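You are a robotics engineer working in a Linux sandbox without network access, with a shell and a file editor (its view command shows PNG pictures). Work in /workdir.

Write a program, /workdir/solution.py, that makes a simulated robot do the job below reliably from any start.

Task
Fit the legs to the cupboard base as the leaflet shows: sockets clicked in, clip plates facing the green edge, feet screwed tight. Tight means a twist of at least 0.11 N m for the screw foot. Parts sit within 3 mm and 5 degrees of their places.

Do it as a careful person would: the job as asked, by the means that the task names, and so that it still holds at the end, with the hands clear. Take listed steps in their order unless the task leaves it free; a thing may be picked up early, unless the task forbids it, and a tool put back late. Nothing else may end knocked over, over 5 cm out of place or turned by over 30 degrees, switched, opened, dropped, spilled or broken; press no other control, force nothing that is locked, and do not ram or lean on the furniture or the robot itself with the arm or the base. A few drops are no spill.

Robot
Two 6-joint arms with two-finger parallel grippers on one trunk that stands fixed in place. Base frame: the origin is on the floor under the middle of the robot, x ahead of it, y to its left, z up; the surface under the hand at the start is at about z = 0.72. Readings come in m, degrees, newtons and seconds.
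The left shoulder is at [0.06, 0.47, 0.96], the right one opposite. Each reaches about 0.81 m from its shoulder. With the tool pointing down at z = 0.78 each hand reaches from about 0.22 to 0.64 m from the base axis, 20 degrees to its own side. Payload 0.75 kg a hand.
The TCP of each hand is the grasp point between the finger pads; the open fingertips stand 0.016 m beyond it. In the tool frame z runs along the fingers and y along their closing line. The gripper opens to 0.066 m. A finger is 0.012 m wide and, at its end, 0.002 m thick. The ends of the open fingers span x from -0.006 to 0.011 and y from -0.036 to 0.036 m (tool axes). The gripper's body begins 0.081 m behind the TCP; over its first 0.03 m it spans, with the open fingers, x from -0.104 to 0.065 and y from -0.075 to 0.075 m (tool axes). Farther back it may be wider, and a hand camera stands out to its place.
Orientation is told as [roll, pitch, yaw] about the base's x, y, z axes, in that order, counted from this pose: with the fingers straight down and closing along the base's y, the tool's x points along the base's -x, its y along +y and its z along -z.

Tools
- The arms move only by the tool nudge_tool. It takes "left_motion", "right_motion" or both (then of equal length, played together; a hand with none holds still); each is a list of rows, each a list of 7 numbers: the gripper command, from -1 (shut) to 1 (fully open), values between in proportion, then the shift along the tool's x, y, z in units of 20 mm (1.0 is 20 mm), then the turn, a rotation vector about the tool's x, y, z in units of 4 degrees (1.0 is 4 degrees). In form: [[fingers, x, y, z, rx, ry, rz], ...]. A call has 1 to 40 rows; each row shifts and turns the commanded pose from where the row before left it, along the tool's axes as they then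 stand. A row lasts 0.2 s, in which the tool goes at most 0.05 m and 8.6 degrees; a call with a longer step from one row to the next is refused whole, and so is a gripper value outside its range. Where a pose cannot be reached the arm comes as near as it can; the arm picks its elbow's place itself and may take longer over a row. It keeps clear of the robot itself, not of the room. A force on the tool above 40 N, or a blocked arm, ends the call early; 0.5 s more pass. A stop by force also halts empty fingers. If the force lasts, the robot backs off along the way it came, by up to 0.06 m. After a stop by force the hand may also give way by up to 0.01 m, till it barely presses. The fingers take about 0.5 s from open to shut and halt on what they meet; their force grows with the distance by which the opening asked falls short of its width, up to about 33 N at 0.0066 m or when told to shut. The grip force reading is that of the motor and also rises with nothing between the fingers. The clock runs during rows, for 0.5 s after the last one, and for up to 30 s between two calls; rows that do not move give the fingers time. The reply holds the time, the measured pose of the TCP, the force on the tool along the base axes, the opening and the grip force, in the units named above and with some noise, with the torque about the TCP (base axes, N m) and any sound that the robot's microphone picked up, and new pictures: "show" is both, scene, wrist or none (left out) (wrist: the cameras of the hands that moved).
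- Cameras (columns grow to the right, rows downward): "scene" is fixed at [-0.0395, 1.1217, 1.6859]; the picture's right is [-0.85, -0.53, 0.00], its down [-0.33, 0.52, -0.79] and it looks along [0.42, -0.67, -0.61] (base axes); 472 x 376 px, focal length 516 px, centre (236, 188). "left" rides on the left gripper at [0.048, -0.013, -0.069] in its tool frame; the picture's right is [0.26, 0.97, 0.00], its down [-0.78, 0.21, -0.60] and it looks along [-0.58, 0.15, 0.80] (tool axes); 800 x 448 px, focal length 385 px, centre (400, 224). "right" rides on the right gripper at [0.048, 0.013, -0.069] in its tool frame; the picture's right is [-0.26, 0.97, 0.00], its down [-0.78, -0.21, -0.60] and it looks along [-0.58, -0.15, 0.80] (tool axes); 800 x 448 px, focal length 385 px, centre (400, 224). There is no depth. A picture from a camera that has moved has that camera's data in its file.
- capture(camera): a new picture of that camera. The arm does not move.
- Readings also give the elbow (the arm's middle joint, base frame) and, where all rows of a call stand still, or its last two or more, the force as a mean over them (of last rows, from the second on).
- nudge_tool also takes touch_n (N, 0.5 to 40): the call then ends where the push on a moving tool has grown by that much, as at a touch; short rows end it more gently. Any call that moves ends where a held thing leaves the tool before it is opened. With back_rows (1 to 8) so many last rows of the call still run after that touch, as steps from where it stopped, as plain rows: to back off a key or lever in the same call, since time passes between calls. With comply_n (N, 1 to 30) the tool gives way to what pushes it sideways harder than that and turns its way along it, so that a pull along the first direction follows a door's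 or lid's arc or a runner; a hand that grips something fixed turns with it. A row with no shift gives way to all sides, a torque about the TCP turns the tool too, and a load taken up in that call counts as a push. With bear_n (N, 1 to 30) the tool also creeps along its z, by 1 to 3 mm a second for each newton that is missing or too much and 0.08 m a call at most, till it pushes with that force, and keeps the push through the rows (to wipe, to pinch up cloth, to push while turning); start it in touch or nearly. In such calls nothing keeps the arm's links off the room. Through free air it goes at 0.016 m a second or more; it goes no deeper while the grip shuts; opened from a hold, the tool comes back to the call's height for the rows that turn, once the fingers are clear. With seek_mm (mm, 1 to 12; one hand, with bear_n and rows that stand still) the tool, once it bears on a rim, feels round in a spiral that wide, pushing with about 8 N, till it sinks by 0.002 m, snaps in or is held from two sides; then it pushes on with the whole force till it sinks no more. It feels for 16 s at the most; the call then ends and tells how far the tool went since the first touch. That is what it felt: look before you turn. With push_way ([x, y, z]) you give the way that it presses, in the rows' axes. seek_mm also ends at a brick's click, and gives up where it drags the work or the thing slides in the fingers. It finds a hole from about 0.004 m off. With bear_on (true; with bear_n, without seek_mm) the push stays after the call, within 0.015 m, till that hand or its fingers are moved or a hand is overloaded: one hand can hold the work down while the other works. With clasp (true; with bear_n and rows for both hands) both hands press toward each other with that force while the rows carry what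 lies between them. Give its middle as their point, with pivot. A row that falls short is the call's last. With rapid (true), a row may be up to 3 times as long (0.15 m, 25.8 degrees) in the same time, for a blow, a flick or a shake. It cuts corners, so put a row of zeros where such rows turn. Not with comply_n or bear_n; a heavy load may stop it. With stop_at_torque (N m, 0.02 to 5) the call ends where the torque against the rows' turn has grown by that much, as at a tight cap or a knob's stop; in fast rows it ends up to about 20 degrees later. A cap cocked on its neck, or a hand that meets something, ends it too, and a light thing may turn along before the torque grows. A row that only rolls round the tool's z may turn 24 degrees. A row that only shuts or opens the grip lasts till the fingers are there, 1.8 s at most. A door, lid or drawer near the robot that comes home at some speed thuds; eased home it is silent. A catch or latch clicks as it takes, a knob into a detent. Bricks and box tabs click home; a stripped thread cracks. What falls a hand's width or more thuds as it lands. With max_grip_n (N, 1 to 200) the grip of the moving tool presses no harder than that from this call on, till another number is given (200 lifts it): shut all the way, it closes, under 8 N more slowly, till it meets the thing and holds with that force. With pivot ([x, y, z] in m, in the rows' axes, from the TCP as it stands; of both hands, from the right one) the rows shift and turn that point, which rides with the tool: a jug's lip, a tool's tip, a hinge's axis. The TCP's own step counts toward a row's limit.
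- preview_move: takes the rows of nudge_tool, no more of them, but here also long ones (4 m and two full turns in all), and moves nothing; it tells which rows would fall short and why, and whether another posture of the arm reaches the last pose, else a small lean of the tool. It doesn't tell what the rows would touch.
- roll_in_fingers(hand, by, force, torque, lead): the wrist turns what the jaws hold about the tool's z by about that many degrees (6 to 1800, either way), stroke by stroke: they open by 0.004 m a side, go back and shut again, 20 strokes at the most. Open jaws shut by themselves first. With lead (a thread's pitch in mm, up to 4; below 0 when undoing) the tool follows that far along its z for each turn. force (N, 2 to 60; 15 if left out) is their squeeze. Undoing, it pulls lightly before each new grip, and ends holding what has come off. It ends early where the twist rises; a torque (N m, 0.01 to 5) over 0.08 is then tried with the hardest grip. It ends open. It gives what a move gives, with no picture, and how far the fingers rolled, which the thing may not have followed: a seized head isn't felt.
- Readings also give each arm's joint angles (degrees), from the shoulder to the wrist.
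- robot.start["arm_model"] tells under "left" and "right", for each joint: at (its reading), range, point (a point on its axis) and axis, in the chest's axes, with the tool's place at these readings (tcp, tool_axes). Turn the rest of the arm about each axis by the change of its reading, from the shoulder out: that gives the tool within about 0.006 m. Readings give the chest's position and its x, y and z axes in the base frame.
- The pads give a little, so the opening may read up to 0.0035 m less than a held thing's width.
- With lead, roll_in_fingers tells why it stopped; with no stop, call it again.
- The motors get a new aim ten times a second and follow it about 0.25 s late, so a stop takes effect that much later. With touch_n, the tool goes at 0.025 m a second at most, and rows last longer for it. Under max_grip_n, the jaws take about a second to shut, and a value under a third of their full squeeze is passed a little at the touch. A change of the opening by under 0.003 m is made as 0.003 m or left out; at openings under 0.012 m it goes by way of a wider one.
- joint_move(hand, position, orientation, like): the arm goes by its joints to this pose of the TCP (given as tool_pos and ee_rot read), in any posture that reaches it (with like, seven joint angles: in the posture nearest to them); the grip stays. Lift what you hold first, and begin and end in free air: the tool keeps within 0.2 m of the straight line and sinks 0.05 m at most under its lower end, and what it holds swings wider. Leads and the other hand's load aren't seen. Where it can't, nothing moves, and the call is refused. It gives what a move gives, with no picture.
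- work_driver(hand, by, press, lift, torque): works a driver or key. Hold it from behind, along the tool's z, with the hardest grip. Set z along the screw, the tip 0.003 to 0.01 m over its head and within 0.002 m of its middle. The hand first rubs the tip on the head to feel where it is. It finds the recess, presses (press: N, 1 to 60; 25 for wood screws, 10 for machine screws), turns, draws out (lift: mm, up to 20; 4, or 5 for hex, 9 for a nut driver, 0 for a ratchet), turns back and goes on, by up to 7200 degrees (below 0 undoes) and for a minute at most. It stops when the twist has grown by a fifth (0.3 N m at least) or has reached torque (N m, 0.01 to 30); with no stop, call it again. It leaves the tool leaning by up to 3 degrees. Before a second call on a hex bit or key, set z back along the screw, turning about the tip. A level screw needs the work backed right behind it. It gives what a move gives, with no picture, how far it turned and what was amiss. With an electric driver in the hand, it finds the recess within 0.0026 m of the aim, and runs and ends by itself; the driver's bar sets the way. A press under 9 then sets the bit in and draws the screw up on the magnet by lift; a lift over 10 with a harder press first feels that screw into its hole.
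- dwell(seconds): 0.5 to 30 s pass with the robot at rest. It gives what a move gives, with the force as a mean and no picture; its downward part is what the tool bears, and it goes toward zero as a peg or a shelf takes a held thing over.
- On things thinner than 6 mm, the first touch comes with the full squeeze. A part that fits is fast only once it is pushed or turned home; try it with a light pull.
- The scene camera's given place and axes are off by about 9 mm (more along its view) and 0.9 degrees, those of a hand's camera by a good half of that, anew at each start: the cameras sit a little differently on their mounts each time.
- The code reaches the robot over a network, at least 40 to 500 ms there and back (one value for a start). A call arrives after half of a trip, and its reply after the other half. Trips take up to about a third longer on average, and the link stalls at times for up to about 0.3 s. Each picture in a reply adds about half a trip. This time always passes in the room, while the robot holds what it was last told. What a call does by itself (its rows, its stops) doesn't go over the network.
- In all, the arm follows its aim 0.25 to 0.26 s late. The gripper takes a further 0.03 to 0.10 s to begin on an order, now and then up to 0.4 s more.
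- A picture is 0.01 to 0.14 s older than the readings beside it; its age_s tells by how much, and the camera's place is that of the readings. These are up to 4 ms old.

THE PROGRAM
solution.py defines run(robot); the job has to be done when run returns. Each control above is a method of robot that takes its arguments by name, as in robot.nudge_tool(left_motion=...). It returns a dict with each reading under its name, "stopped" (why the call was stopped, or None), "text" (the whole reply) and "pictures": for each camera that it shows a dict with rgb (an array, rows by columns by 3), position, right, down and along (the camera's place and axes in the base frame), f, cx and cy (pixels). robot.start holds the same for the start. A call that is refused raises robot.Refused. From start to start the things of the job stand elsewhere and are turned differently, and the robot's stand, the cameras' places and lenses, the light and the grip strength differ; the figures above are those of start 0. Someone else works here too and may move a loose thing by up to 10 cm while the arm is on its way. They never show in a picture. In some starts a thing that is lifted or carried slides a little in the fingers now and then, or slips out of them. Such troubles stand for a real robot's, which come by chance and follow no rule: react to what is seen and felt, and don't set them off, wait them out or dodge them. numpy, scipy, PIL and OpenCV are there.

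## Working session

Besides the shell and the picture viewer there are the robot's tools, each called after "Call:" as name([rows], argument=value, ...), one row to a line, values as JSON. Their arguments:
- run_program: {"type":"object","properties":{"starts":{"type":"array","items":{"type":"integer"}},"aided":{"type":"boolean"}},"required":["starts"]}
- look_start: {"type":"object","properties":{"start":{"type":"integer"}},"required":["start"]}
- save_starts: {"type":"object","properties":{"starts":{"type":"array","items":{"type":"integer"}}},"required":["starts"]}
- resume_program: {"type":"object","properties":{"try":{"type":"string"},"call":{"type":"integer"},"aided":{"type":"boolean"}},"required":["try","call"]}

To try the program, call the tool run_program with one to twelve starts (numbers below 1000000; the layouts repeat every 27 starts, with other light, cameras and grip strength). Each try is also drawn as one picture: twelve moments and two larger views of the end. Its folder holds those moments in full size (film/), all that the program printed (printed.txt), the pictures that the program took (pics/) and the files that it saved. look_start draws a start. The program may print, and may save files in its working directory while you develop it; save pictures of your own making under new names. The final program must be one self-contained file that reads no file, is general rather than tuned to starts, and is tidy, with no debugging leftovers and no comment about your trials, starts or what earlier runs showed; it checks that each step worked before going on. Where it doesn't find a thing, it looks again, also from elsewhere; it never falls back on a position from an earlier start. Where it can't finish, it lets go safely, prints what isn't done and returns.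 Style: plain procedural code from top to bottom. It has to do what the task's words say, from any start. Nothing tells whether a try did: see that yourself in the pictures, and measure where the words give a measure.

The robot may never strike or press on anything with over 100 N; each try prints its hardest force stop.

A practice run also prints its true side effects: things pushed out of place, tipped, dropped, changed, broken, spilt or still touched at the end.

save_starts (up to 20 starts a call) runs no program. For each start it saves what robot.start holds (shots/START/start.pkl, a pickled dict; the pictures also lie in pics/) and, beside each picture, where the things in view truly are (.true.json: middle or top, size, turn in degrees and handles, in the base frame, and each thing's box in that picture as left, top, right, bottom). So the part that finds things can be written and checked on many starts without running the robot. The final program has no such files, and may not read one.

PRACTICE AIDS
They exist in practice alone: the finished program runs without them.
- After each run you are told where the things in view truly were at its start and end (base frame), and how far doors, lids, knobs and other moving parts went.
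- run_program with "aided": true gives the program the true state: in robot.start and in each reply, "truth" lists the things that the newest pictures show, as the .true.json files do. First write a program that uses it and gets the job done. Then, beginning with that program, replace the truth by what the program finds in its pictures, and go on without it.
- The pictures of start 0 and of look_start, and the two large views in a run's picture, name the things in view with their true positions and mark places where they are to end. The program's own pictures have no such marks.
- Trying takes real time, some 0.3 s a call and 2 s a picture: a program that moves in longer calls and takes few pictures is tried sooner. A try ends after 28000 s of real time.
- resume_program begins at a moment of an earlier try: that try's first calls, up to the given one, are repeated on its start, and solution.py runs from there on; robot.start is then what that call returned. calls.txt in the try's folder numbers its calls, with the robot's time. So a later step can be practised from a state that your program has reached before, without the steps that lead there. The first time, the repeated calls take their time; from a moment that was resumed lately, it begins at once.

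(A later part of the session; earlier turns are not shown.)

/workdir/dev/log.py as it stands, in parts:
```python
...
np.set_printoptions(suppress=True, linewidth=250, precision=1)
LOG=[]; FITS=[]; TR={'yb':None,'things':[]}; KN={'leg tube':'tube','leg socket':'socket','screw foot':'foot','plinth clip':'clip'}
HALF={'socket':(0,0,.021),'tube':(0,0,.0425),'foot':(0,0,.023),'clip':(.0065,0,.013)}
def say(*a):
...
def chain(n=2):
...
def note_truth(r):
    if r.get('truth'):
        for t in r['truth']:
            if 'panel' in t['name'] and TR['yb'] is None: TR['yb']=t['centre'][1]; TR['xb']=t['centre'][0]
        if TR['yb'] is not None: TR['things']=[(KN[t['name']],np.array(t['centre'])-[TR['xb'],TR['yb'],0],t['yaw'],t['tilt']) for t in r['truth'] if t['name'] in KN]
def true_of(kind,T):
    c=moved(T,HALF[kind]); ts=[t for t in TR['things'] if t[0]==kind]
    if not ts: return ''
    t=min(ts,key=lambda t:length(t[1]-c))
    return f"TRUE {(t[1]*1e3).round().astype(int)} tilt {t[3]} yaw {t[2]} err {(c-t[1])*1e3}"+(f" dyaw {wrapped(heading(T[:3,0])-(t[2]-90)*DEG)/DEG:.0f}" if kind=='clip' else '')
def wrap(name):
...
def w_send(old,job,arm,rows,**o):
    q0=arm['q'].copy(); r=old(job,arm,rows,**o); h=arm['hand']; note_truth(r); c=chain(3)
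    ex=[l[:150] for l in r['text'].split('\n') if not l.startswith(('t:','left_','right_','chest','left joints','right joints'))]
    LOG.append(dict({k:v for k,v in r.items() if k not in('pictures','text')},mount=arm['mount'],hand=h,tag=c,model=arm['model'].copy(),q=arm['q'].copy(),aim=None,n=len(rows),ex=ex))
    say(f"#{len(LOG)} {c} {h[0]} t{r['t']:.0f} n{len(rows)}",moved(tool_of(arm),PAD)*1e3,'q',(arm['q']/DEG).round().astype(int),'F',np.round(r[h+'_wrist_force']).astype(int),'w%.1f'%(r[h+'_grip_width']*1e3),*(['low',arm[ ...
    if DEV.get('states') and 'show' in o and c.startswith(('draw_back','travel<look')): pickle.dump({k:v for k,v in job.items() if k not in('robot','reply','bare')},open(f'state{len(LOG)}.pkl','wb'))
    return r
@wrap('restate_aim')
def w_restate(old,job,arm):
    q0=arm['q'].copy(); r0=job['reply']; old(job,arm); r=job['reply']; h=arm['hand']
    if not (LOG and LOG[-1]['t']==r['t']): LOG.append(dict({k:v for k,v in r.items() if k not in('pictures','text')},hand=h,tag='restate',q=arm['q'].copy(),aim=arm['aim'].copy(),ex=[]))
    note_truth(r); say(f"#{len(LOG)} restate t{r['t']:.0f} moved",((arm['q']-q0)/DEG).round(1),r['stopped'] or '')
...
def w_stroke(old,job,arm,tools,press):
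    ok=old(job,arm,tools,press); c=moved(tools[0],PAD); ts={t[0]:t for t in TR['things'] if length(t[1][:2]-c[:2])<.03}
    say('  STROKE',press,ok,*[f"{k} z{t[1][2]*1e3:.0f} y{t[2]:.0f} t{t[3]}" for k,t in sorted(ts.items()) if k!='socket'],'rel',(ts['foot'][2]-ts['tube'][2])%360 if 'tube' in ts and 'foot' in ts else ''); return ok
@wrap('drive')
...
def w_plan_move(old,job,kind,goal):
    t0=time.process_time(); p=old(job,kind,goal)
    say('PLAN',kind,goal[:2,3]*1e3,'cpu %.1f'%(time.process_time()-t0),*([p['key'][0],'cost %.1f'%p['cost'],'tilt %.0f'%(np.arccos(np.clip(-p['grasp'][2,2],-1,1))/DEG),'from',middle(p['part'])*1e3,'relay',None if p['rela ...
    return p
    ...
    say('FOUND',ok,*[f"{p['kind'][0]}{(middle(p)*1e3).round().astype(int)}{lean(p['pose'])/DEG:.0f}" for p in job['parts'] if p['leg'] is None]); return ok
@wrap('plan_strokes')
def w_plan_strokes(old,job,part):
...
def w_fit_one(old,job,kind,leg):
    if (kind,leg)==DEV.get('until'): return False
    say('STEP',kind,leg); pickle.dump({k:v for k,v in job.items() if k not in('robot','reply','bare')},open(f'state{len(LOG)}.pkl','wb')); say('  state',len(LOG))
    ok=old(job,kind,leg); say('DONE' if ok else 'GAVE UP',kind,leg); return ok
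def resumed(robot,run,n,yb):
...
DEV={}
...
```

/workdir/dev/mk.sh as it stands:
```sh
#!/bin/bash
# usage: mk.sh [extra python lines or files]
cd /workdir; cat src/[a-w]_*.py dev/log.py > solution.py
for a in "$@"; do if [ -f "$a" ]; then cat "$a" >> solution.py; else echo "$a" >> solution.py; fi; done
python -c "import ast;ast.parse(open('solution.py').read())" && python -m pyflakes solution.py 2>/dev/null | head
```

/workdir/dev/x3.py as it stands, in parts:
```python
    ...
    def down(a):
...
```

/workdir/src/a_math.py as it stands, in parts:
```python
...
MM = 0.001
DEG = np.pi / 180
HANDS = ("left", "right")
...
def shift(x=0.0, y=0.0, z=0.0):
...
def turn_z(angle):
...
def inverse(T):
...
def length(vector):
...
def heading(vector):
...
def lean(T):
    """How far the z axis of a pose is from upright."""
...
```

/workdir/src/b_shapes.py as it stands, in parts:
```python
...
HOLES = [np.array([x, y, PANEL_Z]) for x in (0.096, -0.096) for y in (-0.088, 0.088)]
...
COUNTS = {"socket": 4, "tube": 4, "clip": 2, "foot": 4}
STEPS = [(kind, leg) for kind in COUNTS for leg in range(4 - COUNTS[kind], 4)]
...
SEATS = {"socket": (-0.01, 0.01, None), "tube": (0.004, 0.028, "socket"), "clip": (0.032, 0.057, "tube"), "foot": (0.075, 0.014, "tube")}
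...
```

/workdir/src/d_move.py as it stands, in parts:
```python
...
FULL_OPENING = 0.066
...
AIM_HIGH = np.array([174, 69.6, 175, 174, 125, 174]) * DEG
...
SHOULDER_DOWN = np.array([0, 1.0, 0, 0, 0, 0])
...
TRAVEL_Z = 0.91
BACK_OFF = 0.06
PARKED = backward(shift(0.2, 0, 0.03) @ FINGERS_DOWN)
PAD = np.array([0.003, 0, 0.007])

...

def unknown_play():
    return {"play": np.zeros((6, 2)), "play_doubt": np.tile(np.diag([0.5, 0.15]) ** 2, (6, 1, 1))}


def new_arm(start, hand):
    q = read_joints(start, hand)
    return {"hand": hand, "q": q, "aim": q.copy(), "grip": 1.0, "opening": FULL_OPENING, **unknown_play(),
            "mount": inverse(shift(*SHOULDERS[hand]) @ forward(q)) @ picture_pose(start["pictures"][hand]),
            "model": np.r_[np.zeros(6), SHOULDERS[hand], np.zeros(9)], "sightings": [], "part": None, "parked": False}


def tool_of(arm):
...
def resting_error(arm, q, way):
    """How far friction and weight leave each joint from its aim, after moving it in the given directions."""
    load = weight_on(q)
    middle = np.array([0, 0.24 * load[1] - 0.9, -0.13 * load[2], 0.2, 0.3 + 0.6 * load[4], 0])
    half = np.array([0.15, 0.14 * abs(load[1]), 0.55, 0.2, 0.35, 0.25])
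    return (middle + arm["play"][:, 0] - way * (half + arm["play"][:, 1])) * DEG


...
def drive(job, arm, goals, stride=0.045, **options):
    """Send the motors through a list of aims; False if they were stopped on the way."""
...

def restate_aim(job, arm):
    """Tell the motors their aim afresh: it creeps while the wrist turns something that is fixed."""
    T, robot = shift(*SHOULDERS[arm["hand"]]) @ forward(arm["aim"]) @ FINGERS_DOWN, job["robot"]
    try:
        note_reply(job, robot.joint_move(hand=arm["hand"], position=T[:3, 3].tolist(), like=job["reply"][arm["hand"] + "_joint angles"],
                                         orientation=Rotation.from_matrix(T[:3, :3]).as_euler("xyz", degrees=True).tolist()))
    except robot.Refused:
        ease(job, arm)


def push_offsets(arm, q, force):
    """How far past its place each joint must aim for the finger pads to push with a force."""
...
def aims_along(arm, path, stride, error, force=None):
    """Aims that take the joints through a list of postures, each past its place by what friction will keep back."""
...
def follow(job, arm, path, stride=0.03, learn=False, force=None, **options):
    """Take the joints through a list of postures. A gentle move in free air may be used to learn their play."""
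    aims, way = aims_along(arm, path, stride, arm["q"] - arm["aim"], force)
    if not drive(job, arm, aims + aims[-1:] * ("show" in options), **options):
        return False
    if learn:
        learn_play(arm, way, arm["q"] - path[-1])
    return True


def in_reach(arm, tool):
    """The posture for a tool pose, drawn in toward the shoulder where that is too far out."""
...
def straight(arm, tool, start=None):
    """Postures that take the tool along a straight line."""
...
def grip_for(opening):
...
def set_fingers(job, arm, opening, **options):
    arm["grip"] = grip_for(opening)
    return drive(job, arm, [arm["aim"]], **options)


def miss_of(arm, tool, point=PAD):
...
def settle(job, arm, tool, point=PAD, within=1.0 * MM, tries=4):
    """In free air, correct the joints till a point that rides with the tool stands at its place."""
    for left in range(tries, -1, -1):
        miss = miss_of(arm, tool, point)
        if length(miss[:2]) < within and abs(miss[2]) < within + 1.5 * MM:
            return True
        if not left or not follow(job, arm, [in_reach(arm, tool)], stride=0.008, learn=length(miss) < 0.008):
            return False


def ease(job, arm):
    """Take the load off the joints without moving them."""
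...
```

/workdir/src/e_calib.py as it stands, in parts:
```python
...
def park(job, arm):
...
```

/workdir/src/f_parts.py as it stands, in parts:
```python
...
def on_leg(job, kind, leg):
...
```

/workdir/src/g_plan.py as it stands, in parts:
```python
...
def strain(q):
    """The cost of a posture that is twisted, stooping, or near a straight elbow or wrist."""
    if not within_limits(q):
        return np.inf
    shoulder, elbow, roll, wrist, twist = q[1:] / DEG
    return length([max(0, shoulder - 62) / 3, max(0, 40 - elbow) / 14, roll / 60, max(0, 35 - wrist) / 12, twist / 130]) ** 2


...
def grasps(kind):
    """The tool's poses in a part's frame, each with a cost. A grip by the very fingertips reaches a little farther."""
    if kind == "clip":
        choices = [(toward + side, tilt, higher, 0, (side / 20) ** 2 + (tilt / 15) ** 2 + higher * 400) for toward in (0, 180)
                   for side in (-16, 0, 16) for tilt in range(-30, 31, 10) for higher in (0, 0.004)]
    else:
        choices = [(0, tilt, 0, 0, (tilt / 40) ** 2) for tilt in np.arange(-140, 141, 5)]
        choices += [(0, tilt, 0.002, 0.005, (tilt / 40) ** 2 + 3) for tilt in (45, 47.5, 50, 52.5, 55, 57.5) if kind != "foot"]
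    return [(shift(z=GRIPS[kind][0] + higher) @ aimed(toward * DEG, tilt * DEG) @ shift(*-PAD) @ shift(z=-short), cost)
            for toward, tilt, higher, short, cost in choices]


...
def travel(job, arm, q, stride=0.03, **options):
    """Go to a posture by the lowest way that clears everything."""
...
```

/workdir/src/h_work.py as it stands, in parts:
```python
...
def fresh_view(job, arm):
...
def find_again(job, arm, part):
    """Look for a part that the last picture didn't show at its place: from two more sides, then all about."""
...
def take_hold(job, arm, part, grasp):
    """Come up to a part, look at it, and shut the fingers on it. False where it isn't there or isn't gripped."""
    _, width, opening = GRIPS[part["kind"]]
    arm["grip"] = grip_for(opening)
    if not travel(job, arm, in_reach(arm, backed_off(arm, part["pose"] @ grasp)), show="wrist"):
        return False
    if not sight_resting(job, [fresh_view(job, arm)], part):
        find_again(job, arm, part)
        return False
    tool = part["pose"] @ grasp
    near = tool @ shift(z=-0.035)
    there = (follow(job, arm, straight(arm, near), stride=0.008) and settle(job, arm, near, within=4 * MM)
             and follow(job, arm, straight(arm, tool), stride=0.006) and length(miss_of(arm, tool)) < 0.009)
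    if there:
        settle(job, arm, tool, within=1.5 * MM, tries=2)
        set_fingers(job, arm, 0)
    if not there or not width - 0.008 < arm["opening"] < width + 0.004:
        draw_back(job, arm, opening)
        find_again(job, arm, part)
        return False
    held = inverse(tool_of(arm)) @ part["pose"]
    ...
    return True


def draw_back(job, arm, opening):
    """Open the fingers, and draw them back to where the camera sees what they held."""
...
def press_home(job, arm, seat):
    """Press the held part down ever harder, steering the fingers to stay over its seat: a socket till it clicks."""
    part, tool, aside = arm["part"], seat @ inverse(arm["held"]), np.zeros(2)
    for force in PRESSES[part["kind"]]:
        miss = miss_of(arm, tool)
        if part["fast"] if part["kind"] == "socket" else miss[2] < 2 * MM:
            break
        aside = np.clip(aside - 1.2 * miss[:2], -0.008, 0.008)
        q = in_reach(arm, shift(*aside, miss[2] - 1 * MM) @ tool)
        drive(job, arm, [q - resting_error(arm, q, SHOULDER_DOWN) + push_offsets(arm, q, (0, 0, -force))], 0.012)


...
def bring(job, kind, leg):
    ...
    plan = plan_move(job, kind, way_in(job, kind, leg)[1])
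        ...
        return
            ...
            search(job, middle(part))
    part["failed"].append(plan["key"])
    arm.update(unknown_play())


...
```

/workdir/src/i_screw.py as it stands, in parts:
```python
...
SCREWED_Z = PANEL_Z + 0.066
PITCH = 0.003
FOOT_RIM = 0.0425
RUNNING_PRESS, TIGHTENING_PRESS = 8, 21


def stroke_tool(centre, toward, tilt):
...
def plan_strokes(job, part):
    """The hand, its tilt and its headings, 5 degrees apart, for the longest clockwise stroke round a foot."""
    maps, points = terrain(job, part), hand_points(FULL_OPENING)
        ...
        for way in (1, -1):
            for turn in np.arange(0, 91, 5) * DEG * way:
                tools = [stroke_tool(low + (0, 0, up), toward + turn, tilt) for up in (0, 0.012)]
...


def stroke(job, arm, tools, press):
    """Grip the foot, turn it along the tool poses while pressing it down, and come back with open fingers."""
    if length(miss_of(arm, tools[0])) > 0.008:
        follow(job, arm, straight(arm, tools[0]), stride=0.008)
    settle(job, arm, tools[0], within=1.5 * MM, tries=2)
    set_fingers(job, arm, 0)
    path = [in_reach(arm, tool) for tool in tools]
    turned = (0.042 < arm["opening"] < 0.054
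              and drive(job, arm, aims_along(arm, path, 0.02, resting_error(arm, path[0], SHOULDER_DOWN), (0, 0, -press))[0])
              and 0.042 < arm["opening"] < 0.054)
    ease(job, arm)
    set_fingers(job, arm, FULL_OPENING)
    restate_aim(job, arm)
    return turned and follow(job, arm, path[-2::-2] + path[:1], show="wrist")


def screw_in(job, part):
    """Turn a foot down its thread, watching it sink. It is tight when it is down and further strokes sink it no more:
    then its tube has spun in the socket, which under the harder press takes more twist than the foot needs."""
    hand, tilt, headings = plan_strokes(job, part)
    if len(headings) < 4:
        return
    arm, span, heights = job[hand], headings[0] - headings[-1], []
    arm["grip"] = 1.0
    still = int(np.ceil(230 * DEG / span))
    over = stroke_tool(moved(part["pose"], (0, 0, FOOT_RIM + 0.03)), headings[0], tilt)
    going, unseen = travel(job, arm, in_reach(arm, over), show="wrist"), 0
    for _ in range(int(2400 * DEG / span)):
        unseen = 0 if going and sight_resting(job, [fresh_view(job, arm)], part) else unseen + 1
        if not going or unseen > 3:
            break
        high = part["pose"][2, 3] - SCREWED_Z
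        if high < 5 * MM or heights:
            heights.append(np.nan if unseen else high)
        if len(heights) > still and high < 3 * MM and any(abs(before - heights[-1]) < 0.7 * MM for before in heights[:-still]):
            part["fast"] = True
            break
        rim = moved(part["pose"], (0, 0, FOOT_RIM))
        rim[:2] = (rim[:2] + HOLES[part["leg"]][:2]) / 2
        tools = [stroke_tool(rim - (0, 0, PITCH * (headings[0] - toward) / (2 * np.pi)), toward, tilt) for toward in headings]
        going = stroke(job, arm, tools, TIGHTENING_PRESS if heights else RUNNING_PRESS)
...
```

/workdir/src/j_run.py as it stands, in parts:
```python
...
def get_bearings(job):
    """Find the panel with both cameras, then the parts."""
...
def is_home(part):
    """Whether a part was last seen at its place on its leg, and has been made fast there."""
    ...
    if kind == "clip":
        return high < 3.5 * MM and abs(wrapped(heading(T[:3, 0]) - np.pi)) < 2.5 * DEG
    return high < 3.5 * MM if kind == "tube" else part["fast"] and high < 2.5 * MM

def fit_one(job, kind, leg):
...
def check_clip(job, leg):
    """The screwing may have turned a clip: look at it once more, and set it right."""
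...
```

View /workdir/pics/m1.png

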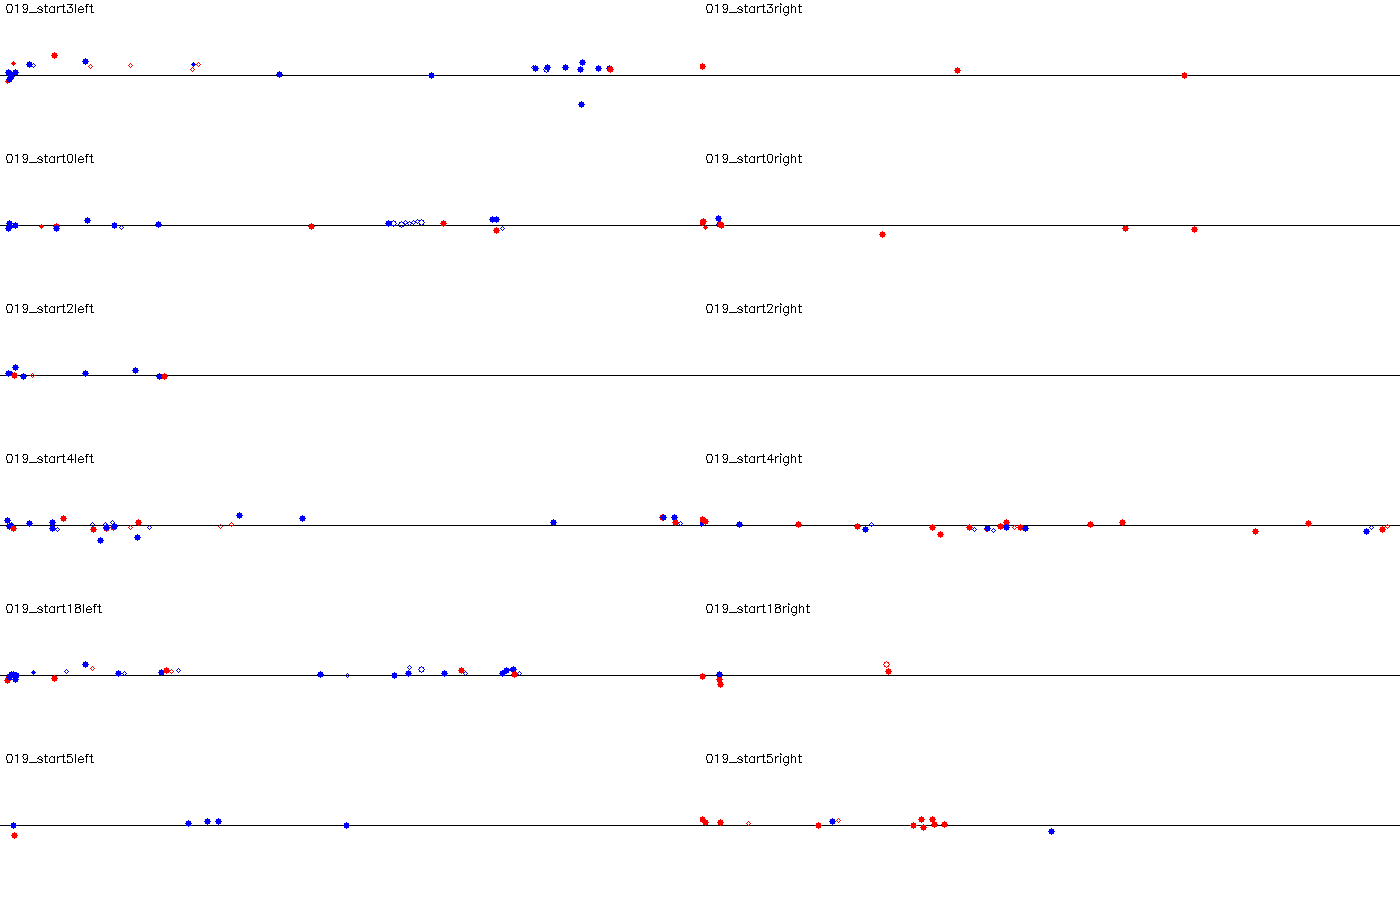

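```bash
cd /workdir; cp -r src /tmp/src_ctx7; python - <<'E'
import re
def sub(f,a,b):
    s=open(f).read(); assert s.count(a)==1,(f,a,s.count(a)); open(f,'w').write(s.replace(a,b))
d='src/d_move.py'
sub(d,'''    middle = np.array([0, 0.24 * load[1] - 0.9, -0.13 * load[2], 0.2, 0.3 + 0.6 * load[4], 0])
    half = np.array([0.15, 0.14 * abs(load[1]), 0.55, 0.2, 0.35, 0.25])
    return (middle + arm["play"][:, 0] - way * (half + arm["play"][:, 1])) * DEG''','''    sag = np.array([0, 0.185, 0.1, 0, 0.2, 0]) * load
    friction = np.array([0.15, 0.46 + 0.09 * abs(load[1]), 0.4, 0.17, 0.2, 0.17])
    return (sag + arm["play"][:, 0] - way * (friction + arm["play"][:, 1])) * DEG''')
sub(d,'''def unknown_play():
    return {"play": np.zeros((6, 2)), "play_doubt": np.tile(np.diag([0.5, 0.15]) ** 2, (6, 1, 1))}


''','')
sub(d,'''"opening": FULL_OPENING, **unknown_play(),
''','''"opening": FULL_OPENING,
            "play": np.zeros((6, 2)), "play_doubt": np.tile(np.diag([0.3, 0.15]) ** 2, (6, 1, 1)),
''')
sub(d,'''aims + aims[-1:] * ("show" in options), **options)''','''aims + aims[-1:] * (STILL_ROWS if "show" in options else 0), **options)''')
sub(d,'''BACK_OFF = 0.06
''','''BACK_OFF = 0.06
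STILL_ROWS = 4
''')
sub(d,'learn=length(miss) < 0.008','learn=length(miss) < 0.02')
g='src/g_plan.py'
sub(g,'''    return length([max(0, shoulder - 62) / 3, max(0, 40 - elbow) / 14, roll / 60, max(0, 35 - wrist) / 12, twist / 130]) ** 2''',
'''    near_limits = np.maximum(0, [(shoulder - 62) / 3, (shoulder - 65) / 1.4, (40 - elbow) / 14, (33 - elbow) / 3, (35 - wrist) / 12])
    return length([*near_limits, roll / 60, twist / 130]) ** 2''')
sub(g,'''        choices += [(0, tilt, 0.002, 0.005, (tilt / 40) ** 2 + 3) for tilt in (45, 47.5, 50, 52.5, 55, 57.5) if kind != "foot"]''',
'''        choices += [(0, tilt, higher, short, (tilt / 40) ** 2 + cost) for tilt in np.arange(45, 61, 2.5) if kind != "foot"
                    for higher, short, cost in ((0.002, 0.005, 3), (0.004, 0.007, 10))]''')
h='src/h_work.py'
sub(h,'''    arm["grip"] = grip_for(opening)
    if not travel(''','''    restate_aim(job, arm)
    arm["grip"] = grip_for(opening)
    if not travel(''')
sub(h,'''follow(job, arm, straight(arm, near), stride=0.008) and''','''follow(job, arm, straight(arm, near), stride=0.008, learn=True) and''')
sub(h,'''    part["failed"].append(plan["key"])
    arm.update(unknown_play())
''','''    part["failed"].append(plan["key"])
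''')
sub(h,'''    """Press the held part down ever harder, steering the fingers to stay over its seat: a socket till it clicks."""
    part, tool, aside = arm["part"], seat @ inverse(arm["held"]), np.zeros(2)
''','''    """Press the held part down ever harder, steering the fingers to stay over its seat: a socket till it clicks.
    A shoulder near its stop can bear only so much, and less still if the hand is steered outward."""
    part, tool, aside = arm["part"], seat @ inverse(arm["held"]), np.zeros(2)
    outward = turn_z(arm["q"][0] + arm["model"][0])[:2, 0]
''')
sub(h,'''        q = in_reach(arm, shift(*aside, miss[2] - 1 * MM) @ tool)
        drive(job, arm, [q - resting_error(arm, q, SHOULDER_DOWN) + push_offsets(arm, q, (0, 0, -force))], 0.012)''',
'''        if arm["q"][1] > 64 * DEG:
            aside -= outward * max(0, aside @ outward - 1 * MM)
        q = in_reach(arm, shift(*aside, miss[2] - 1 * MM) @ tool)
        per_newton = push_offsets(arm, q, (0, 0, -1))
        borne = (AIM_HIGH - q + resting_error(arm, q, -SHOULDER_DOWN))[1] / per_newton[1]
        drive(job, arm, [q - resting_error(arm, q, SHOULDER_DOWN) + per_newton * min(force, borne)], 0.012)''')
i='src/i_screw.py'
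s=open(i).read(); s=s[:s.index('def stroke(job')]
s=s.replace('''RUNNING_PRESS, TIGHTENING_PRESS = 8, 21
''','''THREAD = 0.009
RUNNING_PRESS, TIGHTENING_PRESS = 8, 21
TIGHTENING_TURN = 300 * DEG
''')
s+='''def stroke(job, arm, tools, press):
    """Grip the foot, turn it along the tool poses while pressing it down, and come back with open fingers.
    Returns how far it was turned."""
    settle(job, arm, tools[0], within=1.5 * MM, tries=3)
    if length(miss_of(arm, tools[0])) > 0.006:
        return 0
    set_fingers(job, arm, 0)
    path, before = [in_reach(arm, tool) for tool in tools], tool_of(arm)
    if 0.045 < arm["opening"] < 0.054:
        drive(job, arm, aims_along(arm, path, 0.02, resting_error(arm, path[0], SHOULDER_DOWN), (0, 0, -press))[0])
    swept = (heading(before[:3, 1]) - heading(tool_of(arm)[:3, 1]) + 30 * DEG) % (2 * np.pi) - 30 * DEG
    gripped = 0.045 < arm["opening"] < 0.054
    ease(job, arm)
    set_fingers(job, arm, FULL_OPENING)
    restate_aim(job, arm)
    if not gripped:
        return 0
    follow(job, arm, path[:max(1, round(swept / STROKE_STEP))][:0:-2] + path[:1])
    return swept


def screw_in(job, part):
    """Turn a foot down its thread and well beyond: then its tube spins in the socket, which under the harder
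    press takes more twist than the foot needs. Afterwards look whether it has come down."""
    hand, tilt, headings = plan_strokes(job, part)
    arm, high = job[hand], part["pose"][2, 3] - SCREWED_Z
    arm["grip"] = 1.0
    axis = (part["pose"][:2, 3] + HOLES[part["leg"]][:2]) / 2
    if len(headings) < 4 or not travel(job, arm, in_reach(arm, stroke_tool((*axis, SCREWED_Z + high + FOOT_RIM + 0.03), headings[0], tilt)), show="wrist"):
        return
    fresh_view(job, arm)
    high = max(high, THREAD) if high > 6 * MM else max(high, 0) + 1 * MM
    left, idle = 1.05 * 2 * np.pi * high / PITCH + TIGHTENING_TURN, 0
    while left > 0 and idle < 2:
        rim = SCREWED_Z + FOOT_RIM + max(0, left - TIGHTENING_TURN - (headings[0] - headings[-1]) / 2) * PITCH / (2 * np.pi)
        tools = [stroke_tool((*axis, rim), toward, tilt) for toward in headings if headings[0] - toward < left + 4 * STROKE_STEP]
        turned = stroke(job, arm, tools, RUNNING_PRESS if left > TIGHTENING_TURN + 2 * np.pi else TIGHTENING_PRESS)
        left, idle = left - turned, 0 if turned > STROKE_STEP else idle + 1
        if idle and length(miss_of(arm, tools[0])) > 0.02:
            break
    part["pose"] = shift(*axis, SCREWED_Z + max(0, left - TIGHTENING_TURN) * PITCH / (2 * np.pi))
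    part["fast"] = left <= 0
    draw_back(job, arm, FULL_OPENING)
    find_again(job, arm, part)
'''
s=s.replace('FOOT_RIM = 0.0425\n','FOOT_RIM = 0.0425\nSTROKE_STEP = 5 * DEG\n').replace('np.arange(0, 91, 5) * DEG * way','np.arange(19) * STROKE_STEP * way').replace('its headings, 5 degrees apart, for','its headings, a step apart, for')
open(i,'w').write(s)
j='src/j_run.py'
sub(j,'< 2.5 * DEG','< 3 * DEG'); sub(j,'high < 2.5 * MM','high < 1.7 * MM')
E
grep -h "look_again<find_again foot leg . ok" runs/019_start*/say.txt | sed -E 's/ +/ /g' | awk '{print $8, $NF}' | tr '\n' ';'
```

```text
0.73 0.3];0.91 ];0.97 0.2];0.93 ];0.69 0.3];0.57 1.8];0.97 0.2];0.99 0.2];0.92 0.6];0.90 0.5];0.84 0.3];0.96 -0.3];0.88 0.2];0.68 -0.8];0.72 1.9];0.69 -0.1];0.97 0.1];0.98 0.2];0.98 0.3];0.95 0.1];0.88 -0.1];0.86 -0.8];0.91 -0.2];0.96 0.3];0.94 -0.3];0.90 0.2];
```

```bash
cd /workdir; python - <<'E'
def sub(f,a,b):
    s=open(f).read(); assert s.count(a)==1,(f,a,s.count(a)); open(f,'w').write(s.replace(a,b))
f='dev/log.py'
sub(f,'''    q0=arm['q'].copy(); r=old(job,arm,rows,**o); h=arm['hand']; note_truth(r); c=chain(3)
''','''    c=chain(3)
    if DEV.get('drop') and c.startswith('travel<hover_over') and arm['part'] and len(rows)>8 and not arm['part'].get('tested'):
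        arm['part']['tested']=True; k=arm['part']['kind']; n=DEV.setdefault('dropped',{}).get(k,0)
        rng=DEV.setdefault('rng',np.random.default_rng(int(abs(job['left']['mount'][0,3])*1e9)%10**6+DEV.get('seed',0)))
        if rng.random()<DEV['drop'][k] and n<DEV.get('most',2):
            DEV['dropped'][k]=n+1; at=rng.integers(0,len(rows)-6); rows=[list(r) for r in rows]
            for r in rows[at:at+3]: r[0]=1.0
            say('DROP',k,'row',at,'of',len(rows))
    q0=arm['q'].copy(); r=old(job,arm,rows,**o); h=arm['hand']; note_truth(r)
''')
sub(f,'''    say('  STROKE',press,ok,''','''    say('  STROKE',press,round(ok/DEG),''')
sub(f,'''@wrap('plan_strokes')''','''def packed(v): return dict({k:v[k] for k in('camera','f','centre','q','opening','hand')},jpg=cv2.imencode('.jpg',v['rgb'],[1,96,cv2.IMWRITE_JPEG_SAMPLING_FACTOR,cv2.IMWRITE_JPEG_SAMPLING_FACTOR_444])[1],hid=cv2.imencode('.png',v['hidden'])[1])
@wrap('looks_with')
def w_looks_with(old,job,arm,looks):
    vs=old(job,arm,looks); return vs
@wrap('detect')
def w_detect(old,job,views):
    before=[dict(p) for p in job['parts']]; t0=time.process_time(); old(job,views)
    if len(LOG)>45:
        new=job['parts'][len(before):]
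        say('  DETECT',len(LOG),len(views),'cpu %.0f'%(time.process_time()-t0),*[f"{p['kind']} lean {lean(p['pose'])/DEG:.0f} {true_of(p['kind'],p['pose'])}" for p in new])
        pickle.dump(dict(views=[packed(v) for v in views],before=before,after=[dict(p) for p in job['parts']],truth=list(ALLTRUE.values()),job={k:v for k,v in job.items() if k not in('robot','reply','bare')}),open(f'detect{len(LOG)}.pkl','wb'))
@wrap('plan_strokes')''')
sub(f,'''        if TR['yb'] is not None: TR['things']=''','''        if TR['yb'] is not None:
            for t in r['truth']:
                if t['name'] in KN:
                    c=np.array(t['centre'])-[TR['xb'],TR['yb'],0]; ALLTRUE[(t['name'],*(c*50).round())]=(KN[t['name']],c,t['yaw'],t['tilt'],len(LOG))
        if TR['yb'] is not None: TR['things']=''')
sub(f,"LOG=[]; FITS=[];","LOG=[]; FITS=[]; ALLTRUE={};")
sub(f,'''    say('PLAN',kind''','''    DEV['none']=0 if p else DEV.get('none',0)+1
    if not p: pickle.dump({k:v for k,v in job.items() if k not in('robot','reply','bare')},open(f'none{len(LOG)}.pkl','wb'))
    if DEV['none']>1 and DEV.get('drop'): DEV['none']=0; say('PLAN NONE twice'); raise Skip()
    say('PLAN',kind''')
sub(f,'''    ok=old(job,kind,leg); say(''','''    try: ok=old(job,kind,leg)
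    except Skip: ok=False
    say(''')
sub(f,'''DEV={}
''','''DEV={}
class Skip(Exception): pass
def drop_test(p,most=2,seed=0,kinds=COUNTS):
    def main(robot):
        job={"robot": robot, "reply": robot.start, "parts": [], **{hand: new_arm(robot.start, hand) for hand in HANDS}}
        get_bearings(job)
        for kind,leg in STEPS:
            if kind in kinds and (not SEATS[kind][2] or is_home(on_leg(job,SEATS[kind][2],leg))): fit_one(job,kind,leg)
        for leg in (2,3):
            if on_leg(job,'clip',leg) and on_leg(job,'foot',leg): check_clip(job,leg)
        for h in HANDS: park(job,job[h])
        print('undone',[s for s in STEPS if not is_home(on_leg(job,*s))],DEV.get('dropped'))
    DEV.update(main=main,drop=dict(zip(COUNTS,p)),most=most,seed=seed)
''')
E
dev/mk.sh "drop_test((.5,.4,.8,.5))"
```

```text
(no output)
```

Call:
run_program(starts=[4,3,10,1], aided=true)

```text
start 4: the program ran to its end; ended at 2087 s after 852 calls; force stops 0; side effects: none; picture: runs/020_start4/film.png
truly, at the start (base frame, m): leg tube middle [0.496, 0.224, 0.78], turned 78.0 degrees; leg tube middle [0.474, 0.124, 0.78], turned 46.0 degrees; leg tube middle [0.477, 0.297, 0.762], turned 163.0 degrees; plinth clip middle [0.311, -0.2, 0.733], turned 109.0 degrees; plinth clip middle [0.381, -0.378, 0.751], turned -166.0 degrees; leg socket middle [0.65, 0.115, 0.761], turned -90.0 degrees; leg socket middle [0.65, 0.2, 0.761], turned -90.0 degrees; leg socket middle [0.565, 0.115, 0.761], turned -90.0 degrees; leg socket middle [0.565, 0.2, 0.761], turned -90.0 degrees; screw foot middle [0.65, -0.295, 0.763], turned -90.0 degrees; screw foot middle [0.65, -0.38, 0.763], turned -90.0 degrees; screw foot middle [0.565, -0.295, 0.763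], turned -90.0 degrees; screw foot middle [0.565, -0.38, 0.763], turned -90.0 degrees; cupboard base panel middle [0.54, -0.09, 0.747], turned -90.0 degrees; leg kit board middle [0.54, -0.09, 0.742], turned -90.0 degrees
truly, at the end (base frame, m): leg tube middle [0.443, -0.179, 0.804], turned 56.0 degrees; leg tube middle [0.443, -0.003, 0.804], turned 160.0 degrees; leg tube middle [0.636, -0.003, 0.803], turned 16.0 degrees; leg tube middle [0.636, -0.179, 0.803], turned 124.0 degrees; plinth clip middle [0.437, -0.002, 0.801], turned -90.0 degrees; plinth clip middle [0.437, -0.179, 0.801], turned -90.0 degrees; leg socket middle [0.444, -0.002, 0.767], turned -40.0 degrees; leg socket middle [0.635, -0.179, 0.767], turned -136.0 degrees; leg socket middle [0.443, -0.178, 0.767], turned -122.0 degrees; leg socket middle [0.636, -0.003, 0.767], turned -18.0 degrees; screw foot middle [0.636, -0.179, 0.845], turned -85.0 degrees; screw foot middle [0.742, -0.381, 0.743], turned -142.0 degrees; screw foot middle [0.636, -0.003, 0.845], turned 141.0 degrees; screw foot middle [0.637, -0.085, 0.774], turned -138.0 degrees
undone [('foot', 2), ('foot', 3)] {'socket': 1, 'tube': 2, 'clip': 2, 'foot': 2}

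start 3: the program ran to its end; ended at 3110 s after 1179 calls; force stops 0; side effects: none; picture: runs/020_start3/film.png
truly, at the start (base frame, m): leg tube middle [0.323, 0.249, 0.762], turned 26.0 degrees; leg tube middle [0.485, 0.25, 0.78], turned -90.0 degrees; leg tube middle [0.336, 0.103, 0.762], turned 154.0 degrees; leg tube middle [0.474, 0.301, 0.78], turned 16.0 degrees; plinth clip middle [0.318, -0.208, 0.733], turned 155.0 degrees; plinth clip middle [0.429, -0.219, 0.751], turned -81.0 degrees; leg socket middle [0.65, 0.165, 0.761], turned -90.0 degrees; leg socket middle [0.65, 0.25, 0.761], turned -90.0 degrees; leg socket middle [0.565, 0.165, 0.761], turned -90.0 degrees; leg socket middle [0.565, 0.25, 0.761], turned -90.0 degrees; screw foot middle [0.65, -0.245, 0.763], turned -90.0 degrees; screw foot middle [0.65, -0.33, 0.763], turned -90.0 degrees; screw foot middle [0.565, -0.245, 0.763], turned -90.0 degrees; screw foot middle [0.565, -0.33, 0.763], turned -90.0 degrees; cupboard base panel middle [0.54, -0.04, 0.747], turned -90.0 degrees; leg kit board middle [0.54, -0.04, 0.742], turned -90.0 degrees
truly, at the end (base frame, m): leg tube middle [0.443, 0.049, 0.804], turned -35.0 degrees; leg tube middle [0.636, 0.049, 0.803], turned -11.0 degrees; leg tube middle [0.636, -0.127, 0.803], turned 124.0 degrees; leg tube middle [0.443, -0.128, 0.804], turned -135.0 degrees; plinth clip middle [0.24, -0.1, 0.729], turned -170.0 degrees; plinth clip middle [0.437, -0.128, 0.801], turned -89.0 degrees; leg socket middle [0.635, 0.049, 0.767], turned 175.0 degrees; leg socket middle [0.443, 0.049, 0.767], turned -124.0 degrees; leg socket middle [0.636, -0.127, 0.767], turned -116.0 degrees; leg socket middle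 [0.444, -0.127, 0.767], turned -39.0 degrees; screw foot middle [0.636, -0.127, 0.845], turned -75.0 degrees; screw foot middle [0.86, -0.423, 0.738], turned -144.0 degrees; screw foot middle [0.239, -0.144, 0.738], turned -178.0 degrees; screw foot middle [0.636, 0.049, 0.845], turned -173.0 degrees
undone [('clip', 3), ('foot', 2), ('foot', 3)] {'socket': 1, 'tube': 2, 'clip': 1, 'foot': 2}

start 10: the program ran to its end; ended at 4261 s after 1902 calls; force stops 0; side effects: none; picture: runs/020_start10/film.png
truly, at the start (base frame, m): leg tube middle [0.327, -0.035, 0.762], turned -78.0 degrees; leg tube middle [0.485, 0.2, 0.78], turned -90.0 degrees; leg tube middle [0.338, 0.037, 0.762], turned 124.0 degrees; leg tube middle [0.404, 0.207, 0.78], turned -80.0 degrees; plinth clip middle [0.34, -0.143, 0.733], turned -148.0 degrees; plinth clip middle [0.389, -0.365, 0.751], turned -132.0 degrees; leg socket middle [0.65, 0.115, 0.761], turned -90.0 degrees; leg socket middle [0.65, 0.2, 0.761], turned -90.0 degrees; leg socket middle [0.565, 0.115, 0.761], turned -90.0 degrees; leg socket middle [0.565, 0.2, 0.761], turned -90.0 degrees; screw foot middle [0.65, -0.295, 0.763], turned -90.0 degrees; screw foot middle [0.65, -0.38, 0.763], turned -90.0 degrees; screw foot middle [0.565, -0.295, 0.763], turned -90.0 degrees; screw foot middle [0.565, -0.38, 0.763], turned -90.0 degrees; cupboard base panel middle [0.54, -0.09, 0.747], turned -90.0 degrees; leg kit board middle [0.54, -0.09, 0.742], turned -90.0 degrees
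truly, at the end (base frame, m): leg tube middle [0.635, -0.001, 0.803], turned -41.0 degrees; leg tube middle [0.443, -0.178, 0.803], turned -30.0 degrees; leg tube middle [0.635, -0.177, 0.803], turned 86.0 degrees; leg tube middle [0.443, -0.002, 0.804], turned -87.0 degrees; plinth clip middle [0.437, -0.002, 0.801], turned -90.0 degrees; plinth clip middle [0.437, -0.178, 0.801], turned -91.0 degrees; leg socket middle [0.443, -0.178, 0.767], turned -72.0 degrees; leg socket middle [0.635, -0.177, 0.767], turned -135.0 degrees; leg socket middle [0.443, -0.002, 0.767], turned -108.0 degrees; leg socket middle [0.635, -0.001, 0.767], turned -94.0 degrees; screw foot middle [0.635, -0.177, 0.845], turned -74.0 degrees; screw foot middle [0.357, 0.046, 0.738], turned -27.0 degrees; screw foot middle [0.443, -0.178, 0.845], turned -176.0 degrees; screw foot middle [0.635, -0.001, 0.845], turned 49.0 degrees
undone [('clip', 2), ('foot', 1), ('foot', 3)] {'socket': 2, 'clip': 2, 'foot': 2}

start 1: the program ran to its end; ended at 1972 s after 795 calls; force stops 0; side effects: none; picture: runs/020_start1/film.png
truly, at the start (base frame, m): leg tube middle [0.441, 0.174, 0.78], turned 88.0 degrees; leg tube middle [0.472, 0.342, 0.78], turned -153.0 degrees; leg tube middle [0.291, 0.158, 0.736], turned -92.0 degrees; leg tube middle [0.417, 0.3, 0.78], turned -90.0 degrees; plinth clip middle [0.457, -0.174, 0.751], turned -105.0 degrees; plinth clip middle [0.47, -0.263, 0.751], turned 17.0 degrees; leg socket middle [0.65, 0.215, 0.761], turned -90.0 degrees; leg socket middle [0.65, 0.3, 0.761], turned -90.0 degrees; leg socket middle [0.565, 0.215, 0.761], turned -90.0 degrees; leg socket middle [0.565, 0.3, 0.761], turned -90.0 degrees; screw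 foot middle [0.65, -0.195, 0.763], turned -90.0 degrees; screw foot middle [0.65, -0.28, 0.763], turned -90.0 degrees; screw foot middle [0.565, -0.195, 0.763], turned -90.0 degrees; cupboard base panel middle [0.54, 0.01, 0.747], turned -90.0 degrees; leg kit board middle [0.54, 0.01, 0.742], turned -90.0 degrees
truly, at the end (base frame, m): leg tube middle [0.636, -0.078, 0.803], turned -23.0 degrees; leg tube middle [0.636, 0.098, 0.803], turned -109.0 degrees; leg tube middle [0.444, 0.098, 0.804], turned -166.0 degrees; leg tube middle [0.443, -0.079, 0.804], turned 155.0 degrees; plinth clip middle [0.448, -0.153, 0.751], turned -96.0 degrees; plinth clip middle [0.438, -0.079, 0.801], turned -91.0 degrees; leg socket middle [0.636, 0.098, 0.767], turned -95.0 degrees; leg socket middle [0.636, -0.078, 0.767], turned -152.0 degrees; leg socket middle [0.444, 0.098, 0.768], turned -116.0 degrees; leg socket middle [0.444, -0.078, 0.767], turned -107.0 degrees; screw foot middle [0.65, -0.203, 0.778], turned -89.0 degrees; screw foot middle [0.443, -0.079, 0.845], turned 100.0 degrees; screw foot middle [0.636, -0.078, 0.845], turned 135.0 degrees; screw foot middle [0.636, 0.098, 0.845], turned -84.0 degrees
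undone [('clip', 3), ('foot', 3)] {'socket': 1, 'tube': 2, 'clip': 1, 'foot': 2}
```

```bash
cd /workdir; cat > dev/ds.sh <<'E'
#!/bin/bash
# short story of a run
grep -E "^STEP|^PLAN|^DROP|^SEARCH|DETECT|GAVE|FAILED|stopped in|Error|^  state" /workdir/runs/$1/say.txt | grep -v "detect_on_legs" | sed -E 's/ +/ /g; s/sight_resting<//; s/<bring//; s/ cpu [0-9.]+//; s/ moved \[[^]]*\]//; s/^PLAN [a-z]+ \[[^]]*\]/PLAN/; s/ q \[.*stopped in/ stopped/; s/ relay None//; s/([0-9])\.[0-9]?([] ])/\1\2/g; s/\[ /[/g' | awk '/^STEP/{s=$0; getline; printf "%s @%s\n", s, $2; next} {print "  " substr($0,1,'${2:-150}')}'
E
chmod +x dev/ds.sh; dev/ds.sh 020_start4 | sed -n '2,$p' | uniq -c | cut -c7- | head -90
```

```text
1 STEP socket 0 @33
1   PLAN left cost 4 tilt 30 from [110 289 759] relay [-40 50]
1   PLAN right cost -2 tilt 20 from [-38 49 776]
1 STEP socket 1 @65
1   PLAN left cost 16 tilt 55 from [25 289 760]
1 STEP socket 2 @112
1   PLAN left cost 4 tilt 15 from [25 204 761 ] relay [-215 0]
1   PLAN right cost -3 tilt 0 from [-214 -1 740]
1 STEP socket 3 @145
1   PLAN left cost 1 tilt 35 from [110 204 760]
1   DROP socket row 3 of 17
1   SEARCH bring [-96 86 808 ]
1    DETECT 162 6 socket lean 18 TRUE [113 193 772] tilt 18 yaw -90 err [0 1 -0]
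1   PLAN left cost 4 tilt 55 from [113 194 771]
1 STEP tube 0 @182
1   PLAN right cost 3 tilt 45 from [-66 214 779]
1   DROP tube row 2 of 21
1   SEARCH bring [95 -87 859]
1    DETECT 199 6
1    DETECT 215 20 tube lean 90 TRUE [-95 267 754] tilt 90 yaw 31 err [-2 -1 -2]
1   PLAN left cost 4 tilt 10 from [-63 387 762] relay [-215 0]
1   PLAN right cost -2 tilt 20 from [-211 -2 762]
1 STEP tube 1 @263
1   PLAN left cost 5 tilt 50 from [-43 314 779]
1   DROP tube row 9 of 33
1   SEARCH bring [96 88 859]
1    DETECT 279 6
1    see search tube leg None FAILED worth 0.44 257/452 lean 88 TRUE [-243 121 736] tilt 90 yaw -92 err [0 -1 2]
1    see search tube leg None FAILED worth -0.20 69/461 lean 97 TRUE [-84 264 767] tilt 69 yaw 91 err [-12 11 -13]
1    DETECT 295 20 tube lean 89 TRUE [-243 121 736] tilt 90 yaw -92 err [0 -0 2] tube lean 90 TRUE [-133 244 754] tilt 90 yaw -149 err [-0 2 0]
1    see search tube leg None FAILED worth 0.35 319/619 lean 89 TRUE [-133 244 754] tilt 90 yaw -149 err [-109 -123 -16]
1    see search tube leg None FAILED worth 0.33 263/589 lean 88 TRUE [-133 244 754] tilt 90 yaw -149 err [-0 0 0 ]
1    DETECT 313 36 tube lean 90 TRUE [-133 244 754] tilt 90 yaw -149 err [-109 -123 -17 ] tube lean 89 TRUE [-133 244 754] tilt 90 yaw -149 err [-0 0 0]
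1   PLAN left cost 10 tilt 50 from [-133 244 754]
1 STEP tube 2 @335
1   PLAN right cost 11 tilt 75 from [-242 120 737 ] relay [41 36]
1   PLAN right cost 0 tilt 55 from [22 -0 770]
1 STEP tube 3 @372
1   PLAN NONE
1   SEARCH bring None
1    DETECT 388 14 tube lean 94 TRUE [-83 242 754] tilt 90 yaw -67 err [-0 -1 -1]
1   PLAN left cost 3 tilt 45 from [-83 240 752]
1 STEP clip 2 @407
1   PLAN right cost 0 tilt 0 from [-156 -294 746]
1   DROP clip row 11 of 22
1   SEARCH bring [-96 -88 883]
1    DETECT 424 6 clip lean 1 TRUE [-116 -203 751] tilt 0 yaw -131 err [0 0 -0] dyaw -0
1   PLAN right cost 0 tilt 0 from [-110 -206 746]
1   DROP clip row 6 of 17
1   SEARCH bring [-96 -88 884]
1    DETECT 440 6 clip lean 0 TRUE [-116 -193 751] tilt 0 yaw -127 err [1 0 -0] dyaw -0
1   PLAN right cost 0 tilt 10 from [-109 -196 746]
1 STEP clip 3 @454
1   PLAN right cost 2 tilt 10 from [-234 -112 728]
1 STEP foot 0 @473
1   PLAN right cost 0 tilt 20 from [110 -290 762]
1   DROP foot row 6 of 16
1   SEARCH bring [95 -87 915]
1    DETECT 493 6 foot lean 179 TRUE [202 -291 743] tilt 180 yaw -142 err [0 1 -0]
1   PLAN right cost 0 tilt 20 from [110 -204 762]
1 STEP foot 1 @593
1   PLAN right cost 3 tilt 50 from [25 -289 762]
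1   DROP foot row 20 of 28
1   SEARCH bring [93 90 898]
1    DETECT 612 6 foot lean 71 TRUE [97 5 774] tilt 70 yaw -138 err [0 0 0]
1   PLAN right cost 3 tilt 50 from [25 -204 762]
1 STEP foot 2 @820
1   PLAN NONE
1   SEARCH bring None
1    DETECT 835 14
1   PLAN NONE twice
1   GAVE UP foot 2
1 STEP foot 3 @835
1   PLAN NONE
1   SEARCH bring None
1    DETECT 851 14
1   PLAN NONE twice
1   GAVE UP foot 3
```

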